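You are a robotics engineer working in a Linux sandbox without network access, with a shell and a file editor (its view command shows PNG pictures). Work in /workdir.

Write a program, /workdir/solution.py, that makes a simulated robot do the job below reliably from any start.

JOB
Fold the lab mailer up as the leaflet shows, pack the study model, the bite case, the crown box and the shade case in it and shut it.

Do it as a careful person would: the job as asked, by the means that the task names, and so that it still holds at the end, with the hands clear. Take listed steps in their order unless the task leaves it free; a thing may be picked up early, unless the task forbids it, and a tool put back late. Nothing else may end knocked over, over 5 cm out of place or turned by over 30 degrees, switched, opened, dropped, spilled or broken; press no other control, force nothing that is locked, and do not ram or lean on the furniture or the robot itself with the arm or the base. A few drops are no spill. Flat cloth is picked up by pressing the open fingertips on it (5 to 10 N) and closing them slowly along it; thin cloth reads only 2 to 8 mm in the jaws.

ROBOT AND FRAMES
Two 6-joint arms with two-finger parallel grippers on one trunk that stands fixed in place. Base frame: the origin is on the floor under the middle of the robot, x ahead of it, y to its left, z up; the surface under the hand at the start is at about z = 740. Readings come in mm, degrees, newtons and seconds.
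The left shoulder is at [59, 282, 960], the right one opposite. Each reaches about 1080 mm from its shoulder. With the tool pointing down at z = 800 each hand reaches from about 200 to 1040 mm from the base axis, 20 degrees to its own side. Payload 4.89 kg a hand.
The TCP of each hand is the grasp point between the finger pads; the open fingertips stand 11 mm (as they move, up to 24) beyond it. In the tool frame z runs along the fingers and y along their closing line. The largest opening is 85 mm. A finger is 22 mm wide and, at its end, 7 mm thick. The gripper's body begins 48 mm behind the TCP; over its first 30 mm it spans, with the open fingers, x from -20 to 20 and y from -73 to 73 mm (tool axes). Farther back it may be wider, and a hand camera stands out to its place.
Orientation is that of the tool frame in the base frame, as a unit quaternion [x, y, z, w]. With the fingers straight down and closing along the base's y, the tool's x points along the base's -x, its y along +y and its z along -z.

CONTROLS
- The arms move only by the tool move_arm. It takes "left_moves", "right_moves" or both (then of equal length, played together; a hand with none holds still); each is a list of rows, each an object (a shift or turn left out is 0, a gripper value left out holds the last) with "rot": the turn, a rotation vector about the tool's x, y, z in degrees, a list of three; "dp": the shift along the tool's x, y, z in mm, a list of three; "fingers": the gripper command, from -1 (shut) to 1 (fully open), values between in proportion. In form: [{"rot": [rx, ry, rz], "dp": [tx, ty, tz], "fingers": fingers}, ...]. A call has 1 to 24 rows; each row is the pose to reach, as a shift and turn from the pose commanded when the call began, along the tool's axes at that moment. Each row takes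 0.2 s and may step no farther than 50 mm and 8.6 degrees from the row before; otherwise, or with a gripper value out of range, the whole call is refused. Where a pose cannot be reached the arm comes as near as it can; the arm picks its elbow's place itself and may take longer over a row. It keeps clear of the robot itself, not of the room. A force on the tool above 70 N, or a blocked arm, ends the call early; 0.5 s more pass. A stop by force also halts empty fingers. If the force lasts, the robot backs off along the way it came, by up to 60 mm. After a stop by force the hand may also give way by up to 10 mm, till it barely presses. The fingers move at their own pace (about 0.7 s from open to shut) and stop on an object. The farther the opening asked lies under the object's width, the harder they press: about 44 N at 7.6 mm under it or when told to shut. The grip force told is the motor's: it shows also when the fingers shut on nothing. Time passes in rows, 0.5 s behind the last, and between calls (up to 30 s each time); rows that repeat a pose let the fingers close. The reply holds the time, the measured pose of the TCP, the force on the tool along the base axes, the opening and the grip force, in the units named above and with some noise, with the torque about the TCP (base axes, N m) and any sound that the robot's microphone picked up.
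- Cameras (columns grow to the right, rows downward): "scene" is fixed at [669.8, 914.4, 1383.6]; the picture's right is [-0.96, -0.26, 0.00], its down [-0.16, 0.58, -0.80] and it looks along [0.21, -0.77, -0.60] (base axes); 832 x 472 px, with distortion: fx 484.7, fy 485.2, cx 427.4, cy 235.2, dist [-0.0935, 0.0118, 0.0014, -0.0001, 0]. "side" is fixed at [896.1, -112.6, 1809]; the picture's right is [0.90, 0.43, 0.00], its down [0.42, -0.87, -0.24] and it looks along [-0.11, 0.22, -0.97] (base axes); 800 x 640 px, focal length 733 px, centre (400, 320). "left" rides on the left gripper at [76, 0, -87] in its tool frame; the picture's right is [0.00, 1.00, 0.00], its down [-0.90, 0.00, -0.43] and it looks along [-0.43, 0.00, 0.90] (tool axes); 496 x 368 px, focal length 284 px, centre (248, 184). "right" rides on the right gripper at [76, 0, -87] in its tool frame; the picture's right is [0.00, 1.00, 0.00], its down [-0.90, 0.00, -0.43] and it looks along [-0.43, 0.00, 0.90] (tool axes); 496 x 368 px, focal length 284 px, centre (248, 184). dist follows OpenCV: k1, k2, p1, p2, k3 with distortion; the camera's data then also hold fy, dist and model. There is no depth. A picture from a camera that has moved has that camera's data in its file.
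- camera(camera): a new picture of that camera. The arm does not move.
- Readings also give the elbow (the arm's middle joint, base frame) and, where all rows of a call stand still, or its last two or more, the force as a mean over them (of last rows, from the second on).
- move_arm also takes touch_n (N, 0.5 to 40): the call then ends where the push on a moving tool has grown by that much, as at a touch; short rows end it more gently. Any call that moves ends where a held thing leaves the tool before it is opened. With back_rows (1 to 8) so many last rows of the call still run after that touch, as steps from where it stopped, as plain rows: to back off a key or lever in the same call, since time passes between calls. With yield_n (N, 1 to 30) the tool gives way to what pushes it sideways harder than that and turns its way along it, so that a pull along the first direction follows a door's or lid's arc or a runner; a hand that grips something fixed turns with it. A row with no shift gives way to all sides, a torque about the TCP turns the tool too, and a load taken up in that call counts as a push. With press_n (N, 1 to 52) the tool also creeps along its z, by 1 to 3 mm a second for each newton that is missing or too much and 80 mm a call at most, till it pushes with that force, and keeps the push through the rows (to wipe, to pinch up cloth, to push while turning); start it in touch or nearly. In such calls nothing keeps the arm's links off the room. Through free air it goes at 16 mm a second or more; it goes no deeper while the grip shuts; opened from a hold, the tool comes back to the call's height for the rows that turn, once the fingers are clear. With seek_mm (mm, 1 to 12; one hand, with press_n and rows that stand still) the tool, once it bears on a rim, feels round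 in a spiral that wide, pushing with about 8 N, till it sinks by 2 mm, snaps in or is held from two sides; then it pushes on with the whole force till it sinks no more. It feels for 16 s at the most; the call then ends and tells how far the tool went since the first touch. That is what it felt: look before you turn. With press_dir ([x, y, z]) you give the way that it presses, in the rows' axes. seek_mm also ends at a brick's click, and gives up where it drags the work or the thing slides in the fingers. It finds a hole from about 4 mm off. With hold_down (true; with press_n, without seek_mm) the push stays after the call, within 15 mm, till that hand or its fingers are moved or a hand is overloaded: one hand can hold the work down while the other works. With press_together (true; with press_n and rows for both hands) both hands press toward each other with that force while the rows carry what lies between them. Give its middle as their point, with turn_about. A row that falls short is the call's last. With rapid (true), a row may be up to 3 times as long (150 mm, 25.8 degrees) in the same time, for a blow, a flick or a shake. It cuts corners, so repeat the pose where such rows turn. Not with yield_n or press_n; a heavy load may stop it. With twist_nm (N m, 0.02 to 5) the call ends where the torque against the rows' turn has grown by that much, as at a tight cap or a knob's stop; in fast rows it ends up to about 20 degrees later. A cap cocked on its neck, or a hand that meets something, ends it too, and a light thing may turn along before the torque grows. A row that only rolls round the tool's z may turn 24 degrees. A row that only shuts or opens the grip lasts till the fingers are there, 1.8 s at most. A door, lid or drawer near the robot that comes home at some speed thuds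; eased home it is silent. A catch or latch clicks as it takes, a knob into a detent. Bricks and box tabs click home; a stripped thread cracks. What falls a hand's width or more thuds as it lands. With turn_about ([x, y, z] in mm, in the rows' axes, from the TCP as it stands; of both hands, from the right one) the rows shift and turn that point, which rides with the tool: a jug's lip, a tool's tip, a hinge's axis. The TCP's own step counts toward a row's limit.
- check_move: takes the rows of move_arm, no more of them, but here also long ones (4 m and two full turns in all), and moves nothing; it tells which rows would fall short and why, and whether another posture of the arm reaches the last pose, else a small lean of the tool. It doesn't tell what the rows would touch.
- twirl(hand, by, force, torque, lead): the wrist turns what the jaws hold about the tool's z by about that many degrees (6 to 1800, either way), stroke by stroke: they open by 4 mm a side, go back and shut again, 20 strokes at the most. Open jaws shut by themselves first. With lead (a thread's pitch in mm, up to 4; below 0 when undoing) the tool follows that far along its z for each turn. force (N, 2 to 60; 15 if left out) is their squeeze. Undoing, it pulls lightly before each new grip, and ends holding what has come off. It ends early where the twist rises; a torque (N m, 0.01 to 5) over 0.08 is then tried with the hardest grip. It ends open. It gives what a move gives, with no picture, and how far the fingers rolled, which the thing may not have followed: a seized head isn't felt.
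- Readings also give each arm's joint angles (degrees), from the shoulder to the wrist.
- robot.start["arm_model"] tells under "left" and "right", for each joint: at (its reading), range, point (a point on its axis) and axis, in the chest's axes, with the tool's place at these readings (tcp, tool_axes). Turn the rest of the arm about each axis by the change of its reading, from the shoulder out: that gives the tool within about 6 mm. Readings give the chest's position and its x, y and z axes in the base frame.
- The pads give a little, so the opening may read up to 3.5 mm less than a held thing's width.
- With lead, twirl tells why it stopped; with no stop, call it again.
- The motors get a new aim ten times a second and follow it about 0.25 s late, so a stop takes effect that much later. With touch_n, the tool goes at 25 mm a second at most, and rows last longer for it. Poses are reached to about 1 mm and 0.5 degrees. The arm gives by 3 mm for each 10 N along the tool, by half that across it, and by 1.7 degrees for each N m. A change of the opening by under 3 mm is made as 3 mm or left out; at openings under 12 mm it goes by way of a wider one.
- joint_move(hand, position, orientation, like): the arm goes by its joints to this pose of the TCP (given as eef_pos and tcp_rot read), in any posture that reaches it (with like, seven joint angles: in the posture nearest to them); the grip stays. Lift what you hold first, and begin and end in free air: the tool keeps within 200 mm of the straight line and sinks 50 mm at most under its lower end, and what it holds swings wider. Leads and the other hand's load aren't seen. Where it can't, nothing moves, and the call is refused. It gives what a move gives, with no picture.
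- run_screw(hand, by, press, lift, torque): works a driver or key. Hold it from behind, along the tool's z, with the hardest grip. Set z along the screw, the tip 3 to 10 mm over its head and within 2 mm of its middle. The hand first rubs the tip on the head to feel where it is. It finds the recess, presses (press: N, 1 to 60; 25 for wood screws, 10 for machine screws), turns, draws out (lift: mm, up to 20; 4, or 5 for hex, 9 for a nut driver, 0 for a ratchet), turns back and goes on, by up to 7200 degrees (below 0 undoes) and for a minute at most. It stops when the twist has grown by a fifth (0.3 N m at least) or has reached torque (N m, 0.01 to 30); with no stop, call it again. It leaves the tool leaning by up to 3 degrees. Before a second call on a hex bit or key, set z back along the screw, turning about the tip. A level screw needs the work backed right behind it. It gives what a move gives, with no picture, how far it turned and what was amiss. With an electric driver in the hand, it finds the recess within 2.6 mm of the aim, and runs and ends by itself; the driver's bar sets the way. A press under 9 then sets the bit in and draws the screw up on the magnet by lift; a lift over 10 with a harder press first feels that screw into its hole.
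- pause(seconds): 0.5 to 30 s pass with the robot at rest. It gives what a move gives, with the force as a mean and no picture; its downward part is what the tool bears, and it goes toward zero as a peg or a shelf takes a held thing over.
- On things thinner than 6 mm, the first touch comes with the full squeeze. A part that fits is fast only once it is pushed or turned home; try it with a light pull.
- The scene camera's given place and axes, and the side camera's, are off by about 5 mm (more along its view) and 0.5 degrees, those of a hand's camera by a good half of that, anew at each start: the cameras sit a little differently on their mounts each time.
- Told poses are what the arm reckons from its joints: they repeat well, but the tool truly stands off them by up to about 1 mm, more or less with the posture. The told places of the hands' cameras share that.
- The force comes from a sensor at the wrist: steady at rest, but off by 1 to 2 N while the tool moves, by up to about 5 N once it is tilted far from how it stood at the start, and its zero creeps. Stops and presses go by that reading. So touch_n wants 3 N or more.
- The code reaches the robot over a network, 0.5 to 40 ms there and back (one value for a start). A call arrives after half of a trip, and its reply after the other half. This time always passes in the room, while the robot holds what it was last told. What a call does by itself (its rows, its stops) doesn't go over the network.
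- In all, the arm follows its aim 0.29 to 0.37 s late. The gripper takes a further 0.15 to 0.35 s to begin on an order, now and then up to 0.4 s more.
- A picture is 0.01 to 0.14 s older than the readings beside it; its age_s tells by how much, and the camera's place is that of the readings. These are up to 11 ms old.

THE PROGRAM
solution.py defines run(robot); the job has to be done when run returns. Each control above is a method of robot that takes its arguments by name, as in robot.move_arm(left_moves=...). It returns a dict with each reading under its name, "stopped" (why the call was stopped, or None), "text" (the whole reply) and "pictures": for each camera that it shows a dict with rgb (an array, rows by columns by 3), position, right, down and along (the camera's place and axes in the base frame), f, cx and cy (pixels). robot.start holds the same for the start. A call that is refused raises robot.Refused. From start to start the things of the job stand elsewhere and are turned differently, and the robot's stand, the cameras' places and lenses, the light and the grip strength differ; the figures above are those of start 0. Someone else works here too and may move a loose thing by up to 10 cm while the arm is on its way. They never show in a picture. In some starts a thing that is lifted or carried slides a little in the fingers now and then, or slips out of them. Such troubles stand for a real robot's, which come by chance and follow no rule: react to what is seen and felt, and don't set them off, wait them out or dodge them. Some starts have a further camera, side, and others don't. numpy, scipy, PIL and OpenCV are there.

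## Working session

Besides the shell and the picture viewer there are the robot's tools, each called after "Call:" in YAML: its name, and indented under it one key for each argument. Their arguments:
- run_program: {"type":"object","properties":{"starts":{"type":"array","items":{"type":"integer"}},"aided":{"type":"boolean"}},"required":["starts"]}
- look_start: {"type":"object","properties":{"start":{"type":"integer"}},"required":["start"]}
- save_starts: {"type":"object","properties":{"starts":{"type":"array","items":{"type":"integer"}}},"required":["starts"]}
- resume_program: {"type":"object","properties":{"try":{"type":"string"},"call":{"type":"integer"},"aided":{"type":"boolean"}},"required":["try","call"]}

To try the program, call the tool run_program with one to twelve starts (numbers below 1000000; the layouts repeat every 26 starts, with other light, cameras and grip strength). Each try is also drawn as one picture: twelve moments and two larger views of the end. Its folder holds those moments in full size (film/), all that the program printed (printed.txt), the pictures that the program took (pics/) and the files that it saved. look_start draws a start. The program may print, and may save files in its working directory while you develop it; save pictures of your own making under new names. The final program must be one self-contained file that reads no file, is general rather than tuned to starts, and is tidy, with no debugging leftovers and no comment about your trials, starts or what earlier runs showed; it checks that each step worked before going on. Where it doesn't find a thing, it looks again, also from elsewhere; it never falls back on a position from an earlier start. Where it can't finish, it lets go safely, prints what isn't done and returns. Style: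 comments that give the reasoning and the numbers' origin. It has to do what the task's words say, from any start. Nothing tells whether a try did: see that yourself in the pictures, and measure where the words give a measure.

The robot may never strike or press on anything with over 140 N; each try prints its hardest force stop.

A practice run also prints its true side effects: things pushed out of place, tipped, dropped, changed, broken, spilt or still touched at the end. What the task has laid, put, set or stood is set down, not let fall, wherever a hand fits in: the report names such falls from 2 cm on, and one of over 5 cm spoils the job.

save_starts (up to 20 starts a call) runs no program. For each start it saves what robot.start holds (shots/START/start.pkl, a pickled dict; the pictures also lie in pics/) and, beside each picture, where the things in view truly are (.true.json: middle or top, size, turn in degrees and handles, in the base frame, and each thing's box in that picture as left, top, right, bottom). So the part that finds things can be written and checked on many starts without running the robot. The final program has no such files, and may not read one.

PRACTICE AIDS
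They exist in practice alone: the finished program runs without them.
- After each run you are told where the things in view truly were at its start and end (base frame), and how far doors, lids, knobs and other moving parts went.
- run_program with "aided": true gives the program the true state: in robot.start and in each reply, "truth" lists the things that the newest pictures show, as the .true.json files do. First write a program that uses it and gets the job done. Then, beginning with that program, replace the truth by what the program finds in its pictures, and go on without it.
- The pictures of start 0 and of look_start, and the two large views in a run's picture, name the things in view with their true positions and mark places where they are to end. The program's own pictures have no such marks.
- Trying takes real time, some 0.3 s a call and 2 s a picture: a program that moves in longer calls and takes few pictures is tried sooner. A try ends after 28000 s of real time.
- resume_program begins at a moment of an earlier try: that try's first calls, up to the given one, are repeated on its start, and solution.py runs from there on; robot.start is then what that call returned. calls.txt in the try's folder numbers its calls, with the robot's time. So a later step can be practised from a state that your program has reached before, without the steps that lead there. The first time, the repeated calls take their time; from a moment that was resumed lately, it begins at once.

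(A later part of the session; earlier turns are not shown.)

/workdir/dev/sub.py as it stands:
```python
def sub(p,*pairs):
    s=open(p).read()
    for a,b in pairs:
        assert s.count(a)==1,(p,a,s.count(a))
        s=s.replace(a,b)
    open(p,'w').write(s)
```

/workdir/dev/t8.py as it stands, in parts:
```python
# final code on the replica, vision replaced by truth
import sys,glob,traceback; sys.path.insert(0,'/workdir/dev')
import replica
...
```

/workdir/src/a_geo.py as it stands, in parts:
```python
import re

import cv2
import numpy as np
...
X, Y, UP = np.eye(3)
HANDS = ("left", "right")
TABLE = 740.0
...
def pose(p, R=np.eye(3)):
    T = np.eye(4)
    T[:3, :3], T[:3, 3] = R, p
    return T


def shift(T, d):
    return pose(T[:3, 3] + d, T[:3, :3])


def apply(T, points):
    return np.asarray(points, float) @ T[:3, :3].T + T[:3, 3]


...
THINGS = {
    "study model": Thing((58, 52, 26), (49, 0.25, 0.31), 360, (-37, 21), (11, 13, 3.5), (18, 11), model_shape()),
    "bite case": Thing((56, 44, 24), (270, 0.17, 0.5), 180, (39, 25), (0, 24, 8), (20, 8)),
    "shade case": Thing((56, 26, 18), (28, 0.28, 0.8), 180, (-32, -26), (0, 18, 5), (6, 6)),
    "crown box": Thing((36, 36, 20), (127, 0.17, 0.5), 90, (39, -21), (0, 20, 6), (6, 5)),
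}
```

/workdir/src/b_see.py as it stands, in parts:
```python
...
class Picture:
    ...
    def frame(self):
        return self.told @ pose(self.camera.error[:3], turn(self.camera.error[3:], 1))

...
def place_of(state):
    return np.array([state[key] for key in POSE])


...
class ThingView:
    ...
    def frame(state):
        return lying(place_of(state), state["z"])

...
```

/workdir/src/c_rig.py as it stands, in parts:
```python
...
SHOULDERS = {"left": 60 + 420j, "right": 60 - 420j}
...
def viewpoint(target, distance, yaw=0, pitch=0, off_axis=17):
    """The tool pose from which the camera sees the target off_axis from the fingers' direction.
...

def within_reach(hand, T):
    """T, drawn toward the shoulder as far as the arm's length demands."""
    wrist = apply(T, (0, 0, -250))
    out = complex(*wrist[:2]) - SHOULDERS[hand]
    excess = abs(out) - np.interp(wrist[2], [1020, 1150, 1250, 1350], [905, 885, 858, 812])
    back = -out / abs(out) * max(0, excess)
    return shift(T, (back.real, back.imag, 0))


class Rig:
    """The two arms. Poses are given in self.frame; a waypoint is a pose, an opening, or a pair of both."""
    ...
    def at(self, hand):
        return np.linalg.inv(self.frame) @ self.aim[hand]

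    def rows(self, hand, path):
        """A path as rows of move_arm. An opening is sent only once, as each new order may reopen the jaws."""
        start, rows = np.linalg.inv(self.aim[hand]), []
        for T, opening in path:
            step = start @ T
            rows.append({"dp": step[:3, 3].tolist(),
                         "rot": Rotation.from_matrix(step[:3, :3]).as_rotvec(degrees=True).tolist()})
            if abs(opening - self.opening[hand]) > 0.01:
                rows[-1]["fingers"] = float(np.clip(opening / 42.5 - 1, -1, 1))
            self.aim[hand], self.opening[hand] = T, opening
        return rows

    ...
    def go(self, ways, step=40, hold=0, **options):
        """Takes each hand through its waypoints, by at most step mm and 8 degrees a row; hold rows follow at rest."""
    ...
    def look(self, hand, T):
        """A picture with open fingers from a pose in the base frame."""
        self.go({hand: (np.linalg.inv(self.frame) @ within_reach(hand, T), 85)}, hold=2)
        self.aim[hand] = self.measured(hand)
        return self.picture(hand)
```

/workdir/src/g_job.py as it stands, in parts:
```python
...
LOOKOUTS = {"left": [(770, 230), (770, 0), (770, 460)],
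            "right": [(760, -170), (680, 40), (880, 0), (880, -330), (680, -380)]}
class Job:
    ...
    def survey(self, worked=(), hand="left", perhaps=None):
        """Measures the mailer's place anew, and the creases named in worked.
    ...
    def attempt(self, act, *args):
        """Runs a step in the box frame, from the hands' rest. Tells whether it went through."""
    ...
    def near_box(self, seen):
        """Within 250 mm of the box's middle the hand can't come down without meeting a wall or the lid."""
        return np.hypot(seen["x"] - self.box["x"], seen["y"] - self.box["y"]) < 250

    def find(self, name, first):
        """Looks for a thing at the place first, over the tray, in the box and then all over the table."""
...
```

```bash
cd /workdir && cat src/e_fold.py src/f_grip.py
```

```text
# ------------------------------------------------------------------- folding
# All of this is in the box frame. A crease springs back to 0.6 of the angle it was held at for a
# while (0.53 after a brief fold), so each panel is taken far past the place where it is to stand.

# Corners of the shut fingers, seen from their tips: 22 by 9 mm at the end, with a thicker backing
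# from 6.5 mm on and the links from 38 mm on.
FINGERS = np.array([(i * x, j * y, -back) for back in range(46) for i in (1, -1) for j in (1, -1)
                    for x, y in ((11, 4.4), (7.5, np.interp(back, [0, 6.5, 8.5], [4.4, 10, 12])), (17, 13))
                    if x < 17 or back >= 38])


def hands(s):
    """The hand on side s, and the other."""
    return SIDE[s], SIDE[-s]


def from_side(s, pitch, lean=0):
    """Fingers that come from side s and point down by pitch; lean swings the wrist to the front."""
    return turn(X, lean) @ axes([-s * cos(pitch), 0, -sin(pitch)], -Y)


def from_front(pitch, yaw):
    """Fingers that come from the front and the right, with the camera hanging below the table's edge."""
    return turn(UP, yaw) @ axes([0, cos(pitch), -sin(pitch)], -UP)


def from_above(s, lean=0, tilt=0):
    """Fingers that point down and close along y; the wrist leans to the front and tilts to side s."""
    return turn(X, lean) @ axes([-s * sin(tilt), 0, -cos(tilt)], s * X)


def swing(a, flat, toward):
    """For a panel turned by a from the direction flat toward another: the way along it, and its outer normal."""
    return cos(a) * flat + sin(a) * toward, sin(a) * flat - cos(a) * toward


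def ride(point, normal, outward, depth, R):
    """The shut fingers' pose when they just touch a panel's face with their tips over a point of it.

    The panel ends depth beyond that point in the direction outward, so only that much of them counts.
    """
    corners = FINGERS @ R.T
    corners = corners[corners @ outward <= depth]
    return tip(point + normal * (HALF_CARD - (corners @ normal).min()), R)


def standing(x, y, z, R):
    """The shut fingers' pose with their tips over (x, y) and their lowest corner at z."""
    return tip([x, y, z - (FINGERS @ R[2]).min()], R)


def hold_base(rig, hand, x, y, R):
    """Holds the base down with 35 N, of which friction makes more than any crease's push."""
    T = standing(x, y, 5.5, R)
    rig.go({hand: [(shift(T, (114 - T[2, 3]) * UP), 0), shift(T, 15 * UP), T]})
    rig.press(hand, 35)


def behind_back_wall(a):
    """The left finger starts far out on the lid, where the lever is long, and comes in to the wall for the over-fold."""
    along, normal = swing(a, Y, UP)
    x, lever = np.interp(a, [85, 115], [-66, -48]), np.interp(a, [20, 85, 115, 132], [188, 182, 80, 56])
    R = from_side(-1, np.interp(a, [30, 80], [37, 55]), np.interp(a, [40, 80, 115, 135], [0, -22, -10, 0]))
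    return ride([x, 56.5, HALF_CARD] + lever * along, normal, -X, 16.5, R)


def fold_back_wall(rig, confirm, edge):
    """The right hand tips the blank over the table's edge (at y = edge), so that the left gets under the lid."""
    def seesaw(a):
        lever = 102 + edge
        return tip([25, edge - lever * cos(a), 3 - lever * sin(a)], from_front(29, 22), (11, 0, 24))

    under = tip([-66, 244, 7], from_side(-1, 37))
    rig.go({"left": (shift(under, [-45, 0, 70]), 0), "right": (shift(seesaw(0), 60 * UP), 0)}, hold=2)
    confirm()
    rig.go({"left": shift(under, -45 * X), "right": shift(seesaw(0), 4 * UP)})
    rig.go({"right": [seesaw(a) for a in span(0, 13, 2)]}, hold=2)
    rig.go({"left": under}, step=15)
    rig.go({"right": [seesaw(a) for a in span(13, -7, 3)]})
    # The holder lies low and rolled to one side, to let the wall and the lid pass over it. It bears
    # 28 mm inside the table's edge, which gives it more than twice the crease's moment.
    holder = standing(-40, -1, 5.5, from_front(29, 22) @ turn(UP, 30))
    rig.go({"right": [shift(holder, [0, -30, 30]), shift(holder, 12 * UP), holder]}, step=20)
    rig.press("right", 35)
    rig.go({"left": [behind_back_wall(a) for a in [*span(14, 70, 6), *span(75, 146, 5)]]}, hold=2)
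    rig.wait(15)
    rig.go({"left": [behind_back_wall(a) for a in span(146, 70, 10)] + [shift(behind_back_wall(70), -60 * X)]})


def fold_front_wall(rig, confirm):
    def behind(a):
        along, normal = swing(a, -Y, UP)
        R = from_front(np.interp(a, [70, 135], [28, 45]), np.interp(a, [0, 40], [28, 25]))
        return ride([-24, -56.5, HALF_CARD] + 48 * along, normal, along, 13, R)

    before = shift(behind(-5), [18, -26, 0])
    rig.go({"left": (tip([-126, -80, 170], from_side(-1, 55)), 0), "right": (shift(before, 70 * UP), 0)}, hold=2)
    confirm()
    hold_base(rig, "left", 14, 12, from_side(-1, 44))
    rig.go({"right": shift(before, 25 * UP)})
    rig.feel({"right": [before, behind(-5)]})
    rig.go({"right": [behind(a) for a in span(-5, 149, 7)]}, hold=2)
    rig.wait(15)
    rig.go({"right": [behind(a) for a in span(149, 70, 12)] + [shift(behind(70), [0, -30, 40])]})


def fold_ear(rig, s, t):
    """Folds the ear on side s of the back (t = 1) or front (t = -1) wall right over, against the wall's inside."""
    upward, outside = swing(85, t * Y, UP)

    def behind(a):
        along, normal = swing(a, s * X, -outside)
        r = np.interp(a, [60, 90, 130], [42, 38, 42])
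        lean = np.interp(a, [0, 90, 170], [-15, 12, 26] if t > 0 else [15, 0, -24])
        R = from_side(s, np.interp(a, [40, 100, 170], [47, 56, 72]), lean)
        T = ride([s * 95, t * 56.5, HALF_CARD] + r * along + 13 * upward, normal, along, 53.5 - r, R)
        return shift(T, UP * max(0, standing(0, 0, 7, R)[2, 3] - T[2, 3]))

    hand, start = SIDE[s], shift(behind(0), t * 26 * Y)
    rig.go({hand: [shift(start, [s * 45, 0, 45]), shift(start, [s * 28, 0, 8]), start]})
    rig.go({hand: [behind(a) for a in [*span(0, 90, 9), *span(98, 168 if t > 0 else 163, 8)]]}, hold=3)
    rig.wait(2)
    rig.go({hand: [behind(a) for a in span(160, 70, 14)] + [shift(behind(70), [s * 40, 0, 50])]})


def fold_ears(rig, confirm, s):
    near, far = hands(s)
    rig.go({near: (tip([s * 190, -60, 130], from_side(s, 55)), 0),
            far: (tip([-s * 60, -20, 110], from_side(-s, 88, 10)), 0)}, hold=2)
    confirm()
    hold_base(rig, far, -s * 35, 5, from_side(-s, 82, 10))
    fold_ear(rig, s, 1)
    fold_ear(rig, s, -1)


def raise_walls(rig, start):
    """Folding the ears lets the walls sag, and the first side wall only rolls over ears that stand within
    9 degrees of square. Open fingertips in the dip between the left ears' rims press both walls up again.
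    The back one, which carries the lid, also needs a push from behind."""
    def on_ears(a, height, slack):
        along, normal = swing(a, Y, UP)
        _, y, z = [0, 56.5, HALF_CARD] + 48.3 * along - 44 * normal
        return spread([-99, 0, z + height], from_above(-1, 5, 12), 2 * y - 3 + slack)

    rig.go({"left": [shift(rig.at("left"), 40 * UP), on_ears(start, 40, 4), on_ears(start, 6, 4)]})
    rig.go({"left": on_ears(start, -2, 4)}, step=4, hold=1)
    rig.go({"left": [on_ears(a, np.interp(a, [70, 90], [-2, -3]), np.interp(a, [70, 90], [4, -2]))
                     for a in span(start, 90, 2)]}, hold=3)
    round_wing = [(tip([-195, -10, 130], from_side(-1, 55)), 0), shift(behind_back_wall(start - 6), -130 * X)]
    rig.go({"left": [on_ears(90, 50, 0), shift(on_ears(90, 70, 0)[0], -95 * X), *round_wing]})
    rig.go({"left": [behind_back_wall(a) for a in span(start - 6, 93, 3)]}, hold=3)
    rig.go({"left": [behind_back_wall(a) for a in span(93, start - 6, 8)] + round_wing[::-1]})


def roll_side(rig, confirm, s, box):
    """Stands a side wall up, rolls its inner half over the ears and presses it down until its tabs click."""
    near, far = hands(s)

    def under(a):
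        # The finger starts at the front, where the flap hangs over the table's edge.
        along, normal = swing(a, s * X, UP)
        r = np.interp(a, [25, 90], [114, 106])
        R = turn(UP, np.interp(a, [5, 40], [-s * 12, 0])) @ from_side(s, np.interp(a, [20, 90], [35, 25]), np.interp(a, [30, 90], [0, 9]))
        return ride([s * 98.3, np.interp(a, [15, 70], [-44, 0]), HALF_CARD] + r * along, normal, along, 127 - r, R)

    def one_jaw(which, point, pitch, opening):
        """The waypoint with the tip of the inner (which = 1) or outer (-1) finger at (x, z) = point."""
        return tip([s * point[0], 0, point[1]], from_side(s, pitch, 9), (0, which * s * opening / 2, reach(opening))), opening

    def over(b):
        along, normal = swing(b, UP, -X)
        return one_jaw(1, ([98.3, 0, 62.4] + 45 * along + 3 * normal)[::2], np.interp(b, [0, 60], [25, 48]), 52)

    def astride(z, opening, t=1):
        """The outer finger stays behind the outer wall. At t = 1 the hand leans so far that its palm meets the roll's top."""
        return spread([s * (100.5 - max(opening, 11) / 2), 42 * t, z], from_side(s, 90, 9 + 30 * t), opening)

    rig.go({near: (tip([s * 190, -60, 130], from_side(s, 55)), 0),
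            far: (tip([-s * 60, 0, 110], from_side(-s, 88, 14)), 0)}, hold=2)
    confirm()
    # The holder stands between the working hand's room and the far side's ears, or its roll.
    hold_base(rig, far, 2 - s * 35, 20, from_side(-s, 83, 17))
    if box[f"{near} wall top"] + box[f"{near} inner wall"] > 70:
        # A wall that is curled already, but has not caught, is gathered from above.
        rig.go({near: [one_jaw(-1, (118, z), 90, 60) for z in (130, 90)]})
        rig.feel({near: one_jaw(-1, (118, 48), 90, 60)})
    else:
        if near == "left" and box["left outer wall"] < 20:
            raise_walls(rig, min(70, box["back wall"] - 2, box["front wall"] - 2))
        beside = shift(under(-4), s * 35 * X)
        rig.go({near: [(shift(beside, 90 * UP), 0), shift(beside, 25 * UP)]})
        rig.feel({near: [beside, under(-4)]})
        rig.go({near: [under(a) for a in span(-4, 94, 6)]})
        # The jaws open without letting the wall go: the inner finger then bends the flap in, while
        # the outer one comes down behind the outer wall.
        rig.go({near: [one_jaw(1, (100, 107.4), 25, opening) for opening in span(4, 52, 8)]}, hold=2)
        rig.go({near: [over(b) for b in span(0, 60, 7)]})
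        rig.go({near: [one_jaw(-1, (100.5, 48), pitch, 52) for pitch in span(50, 90, 6)]})
    rig.go({near: [one_jaw(-1, (100.5, 48 - 18 * t), 90, 52 - 16 * t) for t in span(0, 1, 0.25)]}, step=6)
    rig.go({near: [astride(30 - 11 * t, 36 - 8 * t, t) for t in span(0, 1, 0.2)]})
    clicks = rig.clicks
    for _ in range(5):
        # The palm makes room for the rising roll, but stands still before the jaws grip it: a pull
        # on the wall would lever the base up against the holder.
        rig.go({near: [astride(min(19 + 14 * t, 26), 28 - 26 * t) for t in np.linspace(0, 1, 7)]}, hold=3)
        rig.go({near: astride(17, 6)}, step=6)
        rig.press(near, 42, stay=False)
        rig.go({near: astride(25, 6)}, step=6)
        if rig.clicks > clicks:
            break
        rig.go({near: astride(19, 28)}, hold=2)
    # A roll that has not caught would jam in half-open jaws.
    rig.go({near: 60}, hold=1)
    rig.go({near: shift(rig.at(near), 70 * UP)})
    if rig.clicks == clicks:
        raise Trouble("the side wall's tabs have not caught")


LID_CREASE, LID = np.array([0, 56.5, 62.3]), 109.6


def on_lid(a, along):
    """A point on the outside of the lid when it has shut by a."""
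    way, normal = swing(a, UP, -Y)
    return LID_CREASE + along * way + HALF_CARD * normal


def on_tuck(a, t, along):
    """A point on the outside of the tuck flap, which is bent by t."""
    way, normal = swing(a + t, UP, -Y)
    return LID_CREASE + LID * swing(a, UP, -Y)[0] + along * way + HALF_CARD * normal


def fold_wing(rig, s):
    """Sweeps a wing in with the back finger of the open jaws and pinches it flat on the lid. Returns the way out."""
    def front_jaw(x, y, opening):
        return spread([s * x, y + opening / 2, 128], from_above(s, 0, 76), opening)

    def behind(a):
        r = np.interp(a, [60, 120], [38, 42])
        return front_jaw(87 + r * cos(a) + HALF_CARD * sin(a), 56.5 - r * sin(a) + np.interp(a, [0, 50, 90, 120], [13.4, 6, 2, -1]), 54)

    hand = SIDE[s]
    rig.go({hand: [front_jaw(200, -30, 54), front_jaw(200, 85, 54), front_jaw(125, 85, 54)]})
    rig.go({hand: [behind(a) for a in span(-5, 124, 8)]})
    rig.go({hand: [front_jaw(62, 22 + 31 * t, 54 - 48 * t) for t in span(0, 1, 0.2)] + [0]}, hold=3)
    return [front_jaw(x, 22, 62) for x in (62, 120, 180)]


def fold_lid_flaps(rig, confirm, box):
    """Wings and tuck flap. One hand always pinches the lid, since the box is too light to stand a push up there."""
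    R = from_above(-1)

    def behind(t):
        return spread(on_tuck(0, t, 40) + [20, -25, 0], R, 50)

    y = 56.5 - 28 * sin(box["tuck flap"])
    rig.go({"left": [spread([-130, 0, 270], R, 70), spread([20, y, 270], R, 70)],
            "right": spread([200, -40, 170], from_above(1, 0, 50), 54)}, hold=2)
    confirm()
    rig.go({"left": [tip([20, y, 185], R), tip([20, 56.5, 160], R)]})
    rig.go({"left": 0}, hold=2)
    if not rig.holds("left"):
        raise Trouble("the lid is not between the fingers")
    right_out = fold_wing(rig, 1)
    rig.go({"left": 50}, hold=1)
    rig.go({"left": spread([20, 56.5, 212], R, 50)})
    rig.go({"left": [behind(t) for t in span(0, 108, 9)]}, hold=2)
    rig.go({"left": [behind(t) for t in span(108, 48, 20)]
            + [spread([20, -10, 260], R, 50), spread([-200, -30, 240], from_above(-1, 0, 40), 54)]})
    left_out = fold_wing(rig, -1)
    rig.wait(2)
    rig.go({"left": 62, "right": 62}, hold=2)
    rig.go({"left": left_out, "right": right_out})


def shut_lid(rig, confirm):
    """The right hand holds the box down by its side wall. The left bends the lid's crease once, then
    spans lid and tuck flap, squeezes the flap in behind the front wall and presses the lid home."""
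    def on_roll(x, z):
        return tip([x, -14, z], axes([-cos(19), 0, -sin(19)], UP), (-11, 0, reach(48))), 48

    def push(a):
        along, normal = swing(a, UP, -Y)
        return ride(LID_CREASE + 92 * along, normal, along, 19, from_above(-1))

    def span_both(a, t, on_flap, on_top, slack=0):
        """Front finger on the flap and back finger on the lid, each that far from the crease between them."""
        back = on_lid(a, LID - on_top)
        across = back - on_tuck(a, t, on_flap)
        opening = np.linalg.norm(across) + slack
        return spread(back - unit(across) * opening / 2, from_above(-1, np.degrees(np.arctan2(across[2], across[1]))), opening)

    def back_jaw(a):
        R = from_above(-1, np.interp(a, [68, 86], [18, 6]))
        return spread(on_lid(a, np.interp(a, [68, 86], [70, 80])) - 31 * R[:, 1] * np.sign(R[1, 1]), R, 62)

    rig.go({"right": spread([175, 10, 150], from_side(1, 25), 48),
            "left": spread([-180, 20, 260], from_above(-1, 0, 30), 0)}, hold=2)
    confirm()
    rig.go({"right": [on_roll(150, 110), on_roll(95.5, 85), on_roll(95.5, 67)],
            "left": spread([0, 90, 240], from_above(-1), 0)})
    rig.press("right", 25)
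    rig.go({"left": [push(a) for a in span(-10, 62, 6)]}, hold=2)
    rig.go({"left": [push(a) for a in span(62, 26, 12)] + [spread([0, 0, 190], from_above(-1), 64)]})
    # The flap must be bent before the lid passes 55 degrees, or its end lands on the front wall.
    # It lags 12 degrees behind the fingertips, which are aimed further by as much.
    squeeze = [span_both(38 + 15 * k, 60 + 63 * k, 40, 16 + 20 * k) for k in span(0, 1, 0.1)]
    rig.go({"left": [(shift(squeeze[0][0], 25 * UP), squeeze[0][1]), squeeze[0]]}, step=12)
    rig.go({"left": squeeze}, hold=2)
    rig.go({"left": [span_both(a, 123, np.interp(a, [55, 68], [40, 28]), np.interp(a, [55, 65], [36, 40]))
                     for a in span(53, 68, 2)]}, hold=1)
    rig.go({"left": span_both(68, 123, 28, 40, 22)}, hold=1)
    rig.go({"left": [back_jaw(a) for a in span(70, 87, 3)]}, hold=1)
    rig.press("left", 12, stay=False)
    rig.wait(10)
    rig.go({"left": shift(rig.at("left"), 40 * UP)}, step=6)
    rig.go({"right": shift(rig.at("right"), [60, 0, 60]), "left": shift(rig.at("left"), [-100, 0, 100])})


# ------------------------------------------------------------------- packing

FLOOR = 2 * HALF_CARD


def grasp_for(thing, seen):
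    """The thing's frame, turned so that its front faces the right shoulder, and the tool's pose in it."""
    home = np.degrees(np.angle(SHOULDERS["right"] - complex(seen["x"], seen["y"])))
    spin = max(range(0, 360, min(thing.period, 180)), key=lambda a: cos(seen["yaw"] + a - 90 - home))
    z = thing.tip + 11 * sin(thing.lean)
    y = thing.grip_y * cos(spin) + (thing.face_top - z) / 2 * np.tan(np.radians(thing.lean))
    grasp, _ = spread((0, y, z), turn(X, thing.lean) @ axes(-UP, -Y), thing.size[0])
    return lying(place_of(seen) + (0, 0, spin), seen["z"]), grasp


def pick(rig, confirm, seen):
    """Grips a thing by its ends where it was seen. Returns the picture of it in the fingers."""
    thing = THINGS[seen["name"]]
    rig.frame, grasp = grasp_for(thing, seen)
    rig.go({"right": [shift(grasp, 110 * UP), (shift(grasp, 45 * UP), thing.size[0] + 14)]}, hold=2)
    confirm(seen)
    rig.go({"right": shift(grasp, 30 * UP)})
    rig.feel({"right": grasp})
    # 5 mm under the width makes 17 N: firm, yet no strain for a thin plastic case.
    rig.go({"right": thing.size[0] - 5}, hold=2)
    if not rig.holds("right") or abs(rig.width("right") - thing.size[0]) > 4:
        raise Trouble(f"the {seen['name']} is not squarely between the fingers")
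    return rig.picture("right")


def has_slid(gripped, now, seen):
    """Whether a thing's top has moved by over 5 mm (12 pixels) between two pictures of it in the fingers."""
    shape = THINGS[seen["name"]].shape
    top = apply(ThingView.frame(seen), shape[shape[:, 2] > 10] * (0.7, 0.7, 1))
    x, y, w, h = cv2.boundingRect(gripped.project(top).astype("f4"))
    match = cv2.matchTemplate(now.raw[y - 30:y + h + 30, x - 6:x + w + 6], gripped.raw[y:y + h, x:x + w], cv2.TM_CCOEFF_NORMED)
    return match.max() < 0.4 or abs(match.max(1).argmax() - 30) > 12


def set_down(rig, T):
    """Lowers the held thing until it stands, with the tool at about T, and draws the fingers off it."""
    rig.go({"right": shift(T, 32 * UP)}, step=30)
    if not rig.go({"right": shift(T, 12 * UP)}, step=5, touch_n=4):
        rig.go({"right": shift(T, -3 * UP)}, step=2, touch_n=3)
    rig.carrying = False
    rig.go({"right": (shift(rig.at("right"), UP), rig.width("right") + 5)}, hold=2)
    out = rig.at("right") @ pose(-35 * UP)
    rig.go({"right": out}, step=10)
    rig.go({"right": shift(out, [0, -10, 60])})


def carry_thing(rig, confirm, seen, box):
    """Takes a thing to its spot in the box; if anything is amiss on the way, back to where it stood."""
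    thing = THINGS[seen["name"]]
    source, grasp = grasp_for(thing, seen)
    x, y = thing.spot
    # The thing tilts about its inner bottom edge, so that this edge lands first and it settles by a few mm.
    pivot, tilt = -np.sign(x) * thing.size[0] / 2 * X, turn(Y, -np.sign(x) * thing.tilt)
    laid = pose((x, y, FLOOR) + pivot - tilt @ pivot, tilt) @ grasp
    # It travels low, so that a slip is no long fall, and rises over the side wall (64 mm) only at the box.
    way_in = [shift(grasp, offset) for offset in ([190, -30, 48], [175, -30, 81], [0, -15, 81])]
    gripped = pick(rig, confirm, seen)
    rig.carrying = True
    try:
        rig.go({"right": shift(grasp, 40 * UP)}, step=15)
        rig.frame = lying(place_of(box))
        rig.go({"right": way_in}, step=30, hold=2)
        picture = rig.picture("right")
        if not rig.holds("right"):
            raise Trouble(f"the {seen['name']} has slipped out of the fingers")
        if has_slid(gripped, picture, seen) or score(CardView, [picture], box, 5) < 0.4:
            raise Trouble(f"the {seen['name']} has slid in the fingers, or the box has been moved")
        rig.go({"right": [shift(laid, [0, -10 - y, 78]), shift(laid, 60 * UP)]}, step=30)
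        set_down(rig, laid)
    except Trouble:
        if rig.holds("right"):
            rig.frame = lying(place_of(box))
            if rig.at("right")[0, 3] < 175:
                rig.go({"right": way_in[::-1]}, step=30)
            rig.frame = source
            rig.go({"right": shift(grasp, 40 * UP)}, step=30)
            set_down(rig, grasp)
        raise
    finally:
        rig.carrying = False
```

```bash
cd /workdir && cat src/g_job.py
```

```text
# ------------------------------------------------------------------- the job

# Middles of the table's patches that one picture covers, for whatever isn't where it was expected.
LOOKOUTS = {"left": [(770, 230), (770, 0), (770, 460)],
            "right": [(760, -170), (680, 40), (880, 0), (880, -330), (680, -380)]}


class Job:
    def __init__(self, robot):
        self.rig = Rig(robot)
        self.box = dict(FLAT, x=690, y=150)
        self.edge = self.tray = None
        self.doubted = None

    # ---- looking

    def clear(self):
        """Takes both hands up and out to the sides."""
        rig = self.rig
        rig.frame = lying((np.clip(self.box["x"], 580, 690), np.clip(self.box["y"], 100, 300), -90))
        low = {hand: shift(rig.at(hand), 70 * UP) for hand in HANDS if rig.at(hand)[2, 3] < 200}
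        if low:
            rig.go(low)
        rig.go({SIDE[s]: tip([s * 230, -90, 230], from_side(s, 80)) for s in SIDE})

    def study_table(self):
        """Finds the blank, the table's edge and the tray, and learns from the blank how both cameras sit."""
        rig = self.rig
        for lookout in LOOKOUTS["left"]:
            rig.go({"right": viewpoint((*LOOKOUTS["right"][0], TABLE), 400)})
            pictures = [rig.look("left", viewpoint((*lookout, TABLE), 440)), rig.picture("right")]
            self.box = search_card(pictures, FLAT)
            middle = apply(lying(place_of(self.box)), (0, 50, 0))
            # Views with the wrist turned tell a camera's error from the blank's place.
            for offset, yaw in ((60 * Y, -70), (-40 * X, 60)):
                pictures.append(rig.look("left", viewpoint(middle + offset, 360, yaw)))
            rig.go({"left": pose((600, 400, 960), DOWN)})
            for x, y, yaw in ((780, 60, 90), (740, 40, -30)):
                pictures.append(rig.look("right", viewpoint((x, y, TABLE), 360, yaw)))
            self.box = fit(CardView, pictures, self.box, dict(x=30, y=30, yaw=10), (12, 10, 8, 5, 3, 2, 2), calibrate=True)
            if min(score(CardView, [picture], self.box) for picture in pictures[2:]) > 0.6:
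                break
            for camera in rig.cameras.values():
                camera.error[:] = 0
        else:
            raise Trouble("the flat mailer is nowhere to be seen")
        learn_white(pictures, self.box)
        for x, y in LOOKOUTS["right"]:
            self.edge, self.tray = find_edge(pictures), find_tray(pictures)
            if self.edge is not None and self.tray is not None:
                return
            pictures.append(rig.look("right", viewpoint((x, y, TABLE), 400, 60)))
        raise Trouble("the tray or the table's edge is nowhere to be seen")

    def survey(self, worked=(), hand="left", perhaps=None):
        """Measures the mailer's place anew, and the creases named in worked.

        perhaps holds angles that a broken-off step may or may not have left.
        """
        state, pictures = self.box, []
        guesses = [(state, {**worked, **perhaps}), ({**state, **perhaps}, worked)] if perhaps else [(state, worked)]
        middle = apply(lying(place_of(state)), (0, 50 * (state["back wall"] < 20), 30))
        self.clear()
        for offset, distance, yaw, pitch in ((0, 380, 0, -8), (0, 390, 75 if hand == "right" else -75, 22),
                                             (60, 470, 0, 0), (-60, 470, 0, 0)):
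            picture = self.rig.look(hand, viewpoint(middle + offset * Y, distance, yaw, pitch))
            pictures.append(picture)
            # All pictures together measure best; the last alone, if the mailer has been moved meanwhile.
            for these, search in ((pictures, False), (pictures, True), ([picture], True)):
                found = max((measure_mailer(these, *guess, search) for guess in guesses),
                            key=lambda measured: score(CardView, these, measured))
                if score(CardView, these, found) > 0.67:
                    self.box = found
                    return
        raise Trouble("the mailer is nowhere to be seen as it should be")

    def confirm(self, seen=None):
        """Makes sure that the hovering hands see a thing, or else the mailer, where it was measured."""
        View, state, cameras = (ThingView, seen, ["right"]) if seen else (CardView, self.box, HANDS)
        # If an alarm was followed by the same measure from overhead, that outweighs these poorer views.
        doubted, self.doubted = self.doubted, None
        if doubted and same_place(state, doubted):
            return
        pictures = [self.rig.picture(hand) for hand in cameras]
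        now = fit(View, pictures, state, dict(x=10, y=10), (12, 8, 5))
        if not same_place(state, now) or score(View, pictures, now, 4) < 0.57:
            self.doubted = state
            raise Trouble(f"the {state.get('name', 'mailer')} may have been moved")

    def attempt(self, act, *args):
        """Runs a step in the box frame, from the hands' rest. Tells whether it went through."""
        self.clear()
        self.rig.frame = lying(place_of(self.box))
        try:
            act(self.rig, *args)
            return True
        except Trouble as trouble:
            print(f"Looking again: {trouble}.")
            self.let_go()
            return False

    # ---- folding

    def bring_to_edge(self):
        """Lays the blank before the left arm with its front wall and 20 mm of its base over the edge."""
        goal, legs = np.array([self.edge + 35, 260, -90]), []
        for _ in range(9):
            off = place_of(self.box) - goal
            off[2] = wrap(off[2])
            if (abs(off) < (4, 12, 2)).all():
                return
            if 155 * abs(sin(off[2])) - 2 < off[0] < 50 and (abs(off[1:]) < (25, 8)).all():
                places, cage = [goal + off, goal], PUSHER
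            else:
                if not legs or (abs(legs[0][0][0] - goal - off) > (15, 15, 6)).any():
                    legs = plan_route(goal + off, goal + (24, 0, 0), self.edge, self.tray)
                places, cage = legs.pop(0)
            if self.attempt(carry_blank, self.confirm, [goal + off, *places[1:]], cage):
                self.box.update(zip(POSE, places[-1]))
            self.survey()
        raise Trouble("the blank would not come to the table's edge")

    def move_box(self, depth, y, leeway):
        """Slides the half-made box to y, with its middle depth inside the table's edge, unless it is there."""
        goal = np.array([self.edge + depth, y, -90])
        for _ in range(4):
            if (abs(wrap(place_of(self.box) - goal, np.array([1e4, 1e4, 360]))) < leeway).all():
                return
            if self.attempt(drag_box, self.confirm, self.box, goal):
                self.box.update(zip(POSE, goal))
            self.survey()
        raise Trouble("the box would not slide to its place")

    def fold(self, prepare, act, expected, least, latches=False):
        """Does a folding step until the pictures show the creases in least at those angles or more.

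        prepare puts the mailer where the step needs it; expected holds the angles that the step
        should leave. A step that latches is done only once its click has been heard.
        """
        clicks = self.rig.clicks
        for _ in range(4):
            prepare()
            through = self.attempt(act)
            caught = latches and self.rig.clicks > clicks
            if through or caught:
                self.box.update(expected)
                self.survey(least)
            elif self.doubted:
                self.survey()
            else:
                self.survey(least, perhaps=expected)
            if caught == latches and all(self.box[name] >= angle for name, angle in least.items()):
                return
        raise Trouble("the card does not stay folded")

    def flat_at_edge(self):
        if self.box["back wall"] < 20:
            self.bring_to_edge()

    def box_at_edge(self):
        """A finger gets under a side wall only if 40 mm of it hang over the table's edge."""
        self.move_box(17, 260, (6, 40, 3))

    def box_on_table(self):
        """Here both arms reach round the box, and it stands wholly on the table."""
        self.move_box(92, 175, (30, 30, 6))

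    def fold_walls(self):
        self.fold(self.flat_at_edge, lambda rig: fold_back_wall(rig, self.confirm, self.edge - self.box["x"]),
                  {"back wall": 83}, {"back wall": 76})
        self.fold(self.flat_at_edge, lambda rig: fold_front_wall(rig, self.confirm),
                  {"front wall": 84}, {"back wall": 70, "front wall": 76})

    def fold_all_ears(self):
        for s in (1, -1):
            # An ear under 84 degrees stands in the side wall's way.
            ears = [f"{SIDE[s]} {wall} ear" for wall in ("back", "front")]
            self.fold(self.box_at_edge, lambda rig: fold_ears(rig, self.confirm, s),
                      dict.fromkeys(ears, 92), {"back wall": 60, "front wall": 60, **dict.fromkeys(ears, 85)})

    def roll_sides(self):
        for s, side in SIDE.items():
            rolled = {f"{side} outer wall": 90, f"{side} wall top": 91, f"{side} inner wall": 88}
            self.fold(self.box_at_edge, lambda rig: roll_side(rig, self.confirm, s, self.box),
                      {**rolled, "back wall": 89, "front wall": 89},
                      {"back wall": 80, "front wall": 80, f"{side} outer wall": 85}, latches=True)

    def fold_flaps(self):
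        wings = [f"{side} lid wing" for side in HANDS]
        self.fold(self.box_on_table, lambda rig: fold_lid_flaps(rig, self.confirm, self.box),
                  {**dict.fromkeys(wings, 101), "tuck flap": 52}, {**dict.fromkeys(wings, 88), "tuck flap": 35})

    def shut(self):
        self.fold(self.box_on_table, lambda rig: shut_lid(rig, self.confirm),
                  {"lid": 91, "left lid wing": 90, "right lid wing": 90, "tuck flap": 88}, {"lid": 87})

    # ---- packing

    def floor_under(self, seen):
        """The height of the box's floor, the tray's or the table, whichever a thing stands on."""
        for frame, half, height in ((place_of(self.box), (90, 56), FLOOR), (self.tray, self.tray[3:], 6)):
            if (abs(apply(np.linalg.inv(lying(frame)), (seen["x"], seen["y"], 0))[:2]) < half).all():
                return TABLE + height
        return TABLE

    def near_box(self, seen):
        """Within 250 mm of the box's middle the hand can't come down without meeting a wall or the lid."""
        return np.hypot(seen["x"] - self.box["x"], seen["y"] - self.box["y"]) < 250

    def find(self, name, first):
        """Looks for a thing at the place first, over the tray, in the box and then all over the table."""
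        self.clear()
        for x, y in [first, self.tray[:2], place_of(self.box)[:2], *LOOKOUTS["right"]]:
            picture = self.rig.look("right", viewpoint((x, y, TABLE + 30), 380, 0, -8))
            if (tray := find_tray([picture])) is not None:
                self.tray = tray
            quality, seen = search_thing(picture, name, TABLE + 4, self.edge, self.box)
            if quality > 0.55 and not self.near_box(seen):
                # From straight above, the measure doesn't depend on the thing's height.
                outward = np.degrees(np.angle(complex(seen["x"], seen["y"]) - SHOULDERS["right"]))
                picture = self.rig.look("right", viewpoint((seen["x"], seen["y"], TABLE), 236, outward - 90, -8, 8))
                quality, seen = search_thing(picture, name, self.floor_under(seen), self.edge, self.box)
            if quality > 0.55:
                return seen
        raise Trouble(f"the {name} is nowhere to be seen")

    def pack(self, name):
        self.box_on_table()
        seen = self.find(name, self.tray[:2])
        for _ in range(6):
            if self.near_box(seen):
                self.move_box(92, min(330, seen["y"] + 270), (30, 10, 6))
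                seen = self.find(name, place_of(seen)[:2])
            self.attempt(carry_thing, self.confirm, seen, self.box)
            self.survey(hand="right")
            seen = self.find(name, place_of(self.box)[:2])
            if self.floor_under(seen) == TABLE + FLOOR:
                return
        raise Trouble(f"the {name} would not go into the box")

    # ---- the whole

    def let_go(self):
        """Opens jaws that pinch something, and draws the low hands back along their fingers."""
        rig = self.rig
        rig.frame = np.eye(4)
        for hand in HANDS:
            if rig.holds(hand):
                rig.go({hand: min(85, rig.width(hand) + (10 if rig.width(hand) > 30 else 50))}, hold=1)
            if rig.at(hand)[2, 3] < TABLE + 200:
                rig.go({hand: rig.at(hand) @ pose(-30 * UP)}, step=10)

    def steps(self):
        return [("find the mailer and the tray", self.study_table),
                ("fold up the back and front walls", self.fold_walls),
                ("fold in the ears", self.fold_all_ears),
                ("raise and roll the side walls", self.roll_sides),
                *[(f"pack the {name}", lambda name=name: self.pack(name)) for name in THINGS],
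                ("fold the lid's wings and tuck flap", self.fold_flaps),
                ("shut the lid", self.shut)]


def run(robot):
    job = Job(robot)
    steps = job.steps()
    try:
        while steps:
            steps[0][1]()
            steps.pop(0)
        job.clear()
        print("The mailer is folded, packed and shut.")
    except (Trouble, robot.Refused) as trouble:
        print(f"Giving up: {trouble}. Not done: {'; '.join(title for title, _ in steps)}.")
        try:
            job.let_go()
            job.clear()
        except (Trouble, robot.Refused) as trouble:
            print(f"The hands could not be cleared: {trouble}.")
```

```bash
cd /workdir && cat dev/sub.py dev/dbg.py dev/sum.sh && cat > /tmp/e1.py <<'EOF'
import sys; sys.path.insert(0,'/workdir/dev')
from sub import sub
sub('/workdir/src/f_grip.py',
('''    """Whether a thing's top has moved by over 5 mm (12 pixels) between two pictures of it in the fingers."""
    shape = THINGS[seen["name"]].shape
''','''    """Whether a thing's top has plainly moved by over 5 mm (12 pixels) between two pictures of it in the fingers."""
    # Only fine detail is compared, as the light on the thing changes along the way.
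    before, after = (np.tanh(8 * (p.raw / (cv2.GaussianBlur(p.raw, (0, 0), 3) + 5) - 1)) for p in (gripped, now))
    shape = THINGS[seen["name"]].shape
'''),
('''    match = cv2.matchTemplate(now.raw[y - 30:y + h + 30, x - 6:x + w + 6], gripped.raw[y:y + h, x:x + w], cv2.TM_CCOEFF_NORMED)
    return match.max() < 0.4 or abs(match.max(1).argmax() - 30) > 12
''','''    match = cv2.matchTemplate(after[y - 30:y + h + 30, x - 6:x + w + 6], before[y:y + h, x:x + w], cv2.TM_CCOEFF_NORMED)
    return match.max() > 0.45 and abs(match.max(1).argmax() - 30) > 12
'''),
('''    rig.go({"right": [shift(grasp, 110 * UP), (shift(grasp, 45 * UP), thing.size[0] + 14)]}, hold=2)
''','''    above = rig.reachable("right", shift(grasp, 110 * UP))
    rig.go({"right": [above, (shift(grasp, 45 * UP), thing.size[0] + 14)]}, hold=2)
'''),
('''    rig.go({"right": shift(out, [0, -10, 60])})
''','''    rig.go({"right": rig.reachable("right", shift(out, [0, -10, 60]))})
'''))
sub('/workdir/src/a_geo.py', ('(28, 0.28, 0.8)','(25, 0.28, 0.8)'))
sub('/workdir/src/c_rig.py',
('''def within_reach(hand, T):
    """T, drawn toward the shoulder as far as the arm's length demands."""
    wrist = apply(T, (0, 0, -250))
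    out = complex(*wrist[:2]) - SHOULDERS[hand]
    excess = abs(out) - np.interp(wrist[2], [1020, 1150, 1250, 1350], [905, 885, 858, 812])
    back = -out / abs(out) * max(0, excess)
    return shift(T, (back.real, back.imag, 0))


''',''),
('''    def rows(self, hand, path):''','''    def reachable(self, hand, T):
        """T, drawn toward the shoulder as far as the arm's length demands at the wrist's height."""
        wrist = apply(self.frame @ T, (0, 0, -250))
        out = complex(*wrist[:2]) - SHOULDERS[hand]
        excess = abs(out) - np.interp(wrist[2], [1020, 1150, 1250, 1350], [905, 885, 858, 812])
        back = -out / abs(out) * max(0, excess)
        return shift(T, (back.real, back.imag, 0) @ self.frame[:3, :3])

    def rows(self, hand, path):'''),
('''        self.go({hand: (np.linalg.inv(self.frame) @ within_reach(hand, T), 85)}, hold=2)''',
 '''        self.go({hand: (self.reachable(hand, np.linalg.inv(self.frame) @ T), 85)}, hold=2)'''))
sub('/workdir/src/g_job.py',
('''        low = {hand: shift(rig.at(hand), 70 * UP) for hand in HANDS if rig.at(hand)[2, 3] < 200}
        if low:
            rig.go(low)
''','''        low = [hand for hand in HANDS if rig.at(hand)[2, 3] < 200]
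        if low:
            rig.go({hand: rig.reachable(hand, shift(rig.at(hand), 70 * UP)) for hand in low})
'''),
('''                rig.go({hand: rig.at(hand) @ pose(-30 * UP)}, step=10)''','''                rig.go({hand: rig.reachable(hand, rig.at(hand) @ pose(-30 * UP))}, step=10)'''),
('''        for x, y in [first, self.tray[:2], place_of(self.box)[:2], *LOOKOUTS["right"]]:
            picture = self.rig.look("right", viewpoint((x, y, TABLE + 30), 380, 0, -8))
''','''        places = [first, self.tray[:2], place_of(self.box)[:2], *LOOKOUTS["right"]]
        # A second round from another side gets past glare and shade.
        for (yaw, pitch), (x, y) in product(((0, -8), (75, 8)), places):
            picture = self.rig.look("right", viewpoint((x, y, TABLE + 30), 380, yaw, pitch))
'''),
('''            if quality > 0.55 and not self.near_box(seen):''','''            if quality > 0.55 and not self.near_box(seen):'''),
('''            if quality > 0.55:
                return seen''','''            if quality > 0.62:
                return seen'''),
('''            self.attempt(carry_thing, self.confirm, seen, self.box)
            self.survey(hand="right")
            seen = self.find(name, place_of(self.box)[:2])
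''','''            through = self.attempt(carry_thing, self.confirm, seen, self.box)
            self.survey(hand="right")
            seen = self.find(name, place_of(self.box if through else seen)[:2])
'''))
sub('/workdir/src/a_geo.py', ('import re\n','import re\nfrom itertools import product\n'))
EOF
python /tmp/e1.py && ./mk.sh dbg && ls runs 2>/dev/null | tail -3; ls
```

```text
def sub(p,*pairs):
    s=open(p).read()
    for a,b in pairs:
        assert s.count(a)==1,(p,a,s.count(a))
        s=s.replace(a,b)
    open(p,'w').write(s)


# ---------------- development wrapper
import pickle, sys, traceback
np.set_printoptions(precision=1, suppress=True, linewidth=200)
TRUTH, LOG, NCALL, JOB, OUT, PICS = {}, [], [0], [], [], []
def _ab(n): return ''.join(w[0] for w in n.split()).upper() if ' ' in n else n
def tplace(n='lab mailer'):
    m = TRUTH.get(n)
    return None if m is None else np.array([*m['centre'][:2], m['yaw']], float)
def tline():
    if 'lab mailer' not in TRUTH: return ''
    return f"{tplace()} " + ' '.join(f"{_ab(n[11:])}={t['now']:.0f}" for n, t in sorted(TRUTH.items()) if abs(t.get('now', 0)) > 2.5)
class Spy:
    def __init__(s, robot): s.r = robot; s.Refused = robot.Refused; s.start = robot.start; s.take(robot.start); s.out = open('trace.txt', 'w'); OUT.append(s.out)
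    def take(s, rep):
        t = rep.get('truth') or []
        for x in (t.get('things', t) if isinstance(t, dict) else t): TRUTH[x['name']] = x
    def __getattr__(s, name):
        def call(**k):
            NCALL[0] += 1; before = {n: tplace(n) for n in [*THINGS, 'lab mailer', 'yellow job tray']}
            rep = getattr(s.r, name)(**k); s.take(rep)
            f = sys._getframe(1)
            while f.f_code.co_name in ('play', 'go', 'feel', 'press', 'wait', 'picture', 'look', 'spy_picture'): f = f.f_back
            extra = [l[:160] for l in rep.get('text', '').split('\n') if l and not re.match(r'(time|left|right|chest|stop|truth|taken)', l) or 'out of reach' in l]
            if rep.get('stopped') and 'as much as' not in rep['stopped']: extra.append(rep['stopped'][:130])
            if extra: note(f'* [{NCALL[0]}] {f.f_code.co_name}:{f.f_lineno}', extra)
            if 'left_force' in rep:
                print(f"[{NCALL[0]}] t={rep['time']:.0f} {f.f_code.co_name}:{f.f_lineno}", 'touch' if rep.get('stopped') else '', tline(), '| F', np.array(rep['left_force']), np.array(rep['right_force']), 'w', rep['left_grip_width'], rep['right_grip_width'], rep['right_grasp_force'],
                      *[f"{_ab(n)}{np.array(TRUTH[n]['centre'])}/{TRUTH[n].get('tilt')}" for n in THINGS if before[n] is not None and abs(before[n] - tplace(n)).max() > .9], 'tcp', np.array(rep['right_eef_pos']), file=s.out, flush=True)
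            s.t = rep.get('time', 0)
            return rep
        return call
def spy_picture(self, hand):
    shot = self.robot.camera(camera=hand)["pictures"][hand]; f = sys._getframe(1)
    while f.f_code.co_name in ('look', '<listcomp>'): f = f.f_back
    LOG.append(dict(tag=f.f_code.co_name, name=f.f_locals.get('name') or (f.f_locals.get('seen') or {}).get('name'), worked=list(f.f_locals.get('worked', ())), n=NCALL[0], hand=hand, shot={**shot, 'rgb': cv2.imencode('.png', shot['rgb'])[1]}, tool=self.measured(hand), w=self.width(hand), truth=dict(TRUTH), box=dict(JOB[0].box)))
    PICS[:] = PICS[-1:] + [Picture(shot, self.cameras[hand], self.measured(hand), self.width(hand))]
    return PICS[-1]
Rig.picture = spy_picture
_init, _survey, _find, _run, _study, _confirm, _slid = Job.__init__, Job.survey, Job.find, run, Job.study_table, Job.confirm, has_slid
def note(*a): print(*a, file=OUT[0], flush=True)
def init(s, robot): _init(s, robot); JOB.append(s)
def survey(s, worked=(), hand='left', perhaps=None):
    n = len(LOG); _survey(s, worked, hand, perhaps); p = PICS[-1]; t = tplace()
    note(f"* [{NCALL[0]}] survey x{len(LOG) - n} q={score(CardView, [p], s.box):.2f}", place_of(s.box), 'err', '' if t is None else wrap(place_of(s.box) - t),
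          ' '.join(f"{_ab(k)}={s.box[k]:.0f}/{TRUTH.get('lab mailer ' + k, {}).get('now', -1):.0f}" for k in worked))
    return p
def find(s, name, first):
    n = len(LOG); seen = _find(s, name, first); t = tplace(name)
    note(f"* [{NCALL[0]}] find x{len(LOG) - n} {name}", place_of(seen), seen['z'], 'box', apply(np.linalg.inv(lying(place_of(s.box))), (seen['x'], seen['y'], TABLE))[:2], 'err', '' if t is None else wrap(place_of(seen) - t, THINGS[name].period))
    return seen
def study(s):
    _study(s); note('* table', place_of(s.box), tplace(), 'edge', s.edge, 'tray', s.tray, *[c.error for c in s.rig.cameras.values()])
def confirm(s, seen=None):
    try: _confirm(s, seen)
    finally: note(f"* [{NCALL[0]}] confirm {sys._getframe(1).f_code.co_name} q={score(ThingView, PICS[-1:], seen, 4) if seen else score(CardView, PICS[-2:], s.box, 4):.2f}")
Job.__init__, Job.survey, Job.find, Job.study_table, Job.confirm = init, survey, find, study, confirm
def run(robot):
    try: _run(Spy(robot))
    except Exception: traceback.print_exc(file=sys.stdout)
    finally:
        j = JOB[0]; note('* end', tline())
        pickle.dump(dict(log=LOG, cams={h: (c.error, c.white) for h, c in j.rig.cameras.items()}, edge=j.edge, tray=j.tray), open('log.pkl', 'wb'))
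#!/bin/bash
# compact summary of a run
for d in /workdir/runs/$1_start*; do echo "$(basename $d): $(grep -E '^\*.*heard' $d/trace.txt | sed -E 's/.*\[([0-9]+)\] ([a-z_]+:[0-9]+).*heard: ([^]]*).*/\1 \2 \3/' | tr '\n' ' ') minq $(grep -E '^\*.*survey x' $d/trace.txt | grep -oE 'q=[0-9.]+' | sort | head -1) multi $(grep -cE '^\*.*survey x[2-9]' $d/trace.txt) minconf $(grep -E '^\*.*confirm' $d/trace.txt | awk '{print $5,$4}' | sort | head -2 | tr '\n' ' ')"; done
047_start130
047_start131
047_start132
__pycache__
dev
geo0.py
mk.sh
mont.py
pics
runs
shots
solution.py
src
start0
v
```

```bash
cd /workdir && cat dev/vl.py; ls dev; ls -d runs/04[37]*|wc -l
```

```text
# offline harness for the logs of dev/dbg.py
import glob,pickle,sys,time
for f in sorted(glob.glob('/workdir/src/*.py')): exec(compile(open(f).read(),f,'exec'))
np.set_printoptions(precision=1,suppress=True,linewidth=200)
def load(d):
    L=pickle.load(open(f'/workdir/runs/{d}/log.pkl','rb')); cams={}
    for h,(e,w) in L['cams'].items(): c=Camera(); c.error,c.white=e,w; cams[h]=c
    for r in L['log']:
        r['pic']=lambda r=r:Picture({**r['shot'],'rgb':cv2.imdecode(r['shot']['rgb'],1)},cams[r['hand']],r['tool'],r['w'])
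    L['cam']=cams
    return L
def tbox(r):
    t=r['truth']; m=t['lab mailer']
    return dict(FLAT,x=m['centre'][0],y=m['centre'][1],yaw=m['yaw'],**{n:t['lab mailer '+n]['now'] for n in PANELS if 'lab mailer '+n in t})
def tthing(r,n):
    m=r['truth'][n]; return dict(name=n,x=m['centre'][0],y=m['centre'][1],z=m['centre'][2]-THINGS[n].size[2]/2,yaw=m['yaw'],swell=0,box=r['box'])
def draw(p,View=None,state=None,k=2,radius=1.5,text=''):
    im=cv2.resize(np.clip(p.rgb*215,0,255).astype('u1')[...,::-1].copy(),None,fx=k,fy=k,interpolation=cv2.INTER_CUBIC)
    for st in (state if isinstance(state,list) else [state] if state else []):
        v=View(p,st); px,off,cl=find_rims(v,st,radius)
        for q,c in zip(px,cl): cv2.circle(im,tuple(((q+.5)*k-.5).round().astype(int)),1,(0,255,0) if c>.5 else (0,0,255),-1)
    cv2.putText(im,text,(4,16),0,0.55,(0,255,255),1)
    return im
def save(ims,cols=2):
    ims=list(ims)
    while len(ims)%cols: ims.append(np.zeros_like(ims[0]))
    cv2.imwrite('/workdir/v/a.png',np.vstack([np.hstack(ims[k:k+cols]) for k in range(0,len(ims),cols)]))
def models():
    for d,i,tag,shot,tool,w,cam,t,box in pickle.load(open('/tmp/sm.pkl','rb')):
        c=Camera(); c.error,c.white=cam
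        yield f'{d}:{i}{tag[0]}',Picture({**shot,'rgb':cv2.imdecode(shot['rgb'],1)},c,tool,w),t,box
crutch.py
dbg.py
e1.py
e2.py
e3.py
e4.py
e5.py
e6.py
e7.py
e8.py
e9.py
f1.py
f1_ok.py
f2.py
f2_ok.py
f3.py
flt.sh
h.py
kin.py
lib.py
lm.py
mv.py
o2.py
o3.py
ortho.py
p1.py
p2.py
r1.py
r2.py
replica.py
sub.py
sum.sh
t0.py
t1.py
t2.py
t3.py
t4.py
t5.py
t6.py
t7.py
t8.py
t9.py
tp.py
v1.py
v2.py
v3.py
v4.py
v5.py
v6.py
v7.py
v8.py
vl.py
vt.py
x1.py
x2.py
x3.py
x4.py
x5.py
x6.py
x7.py
24
```

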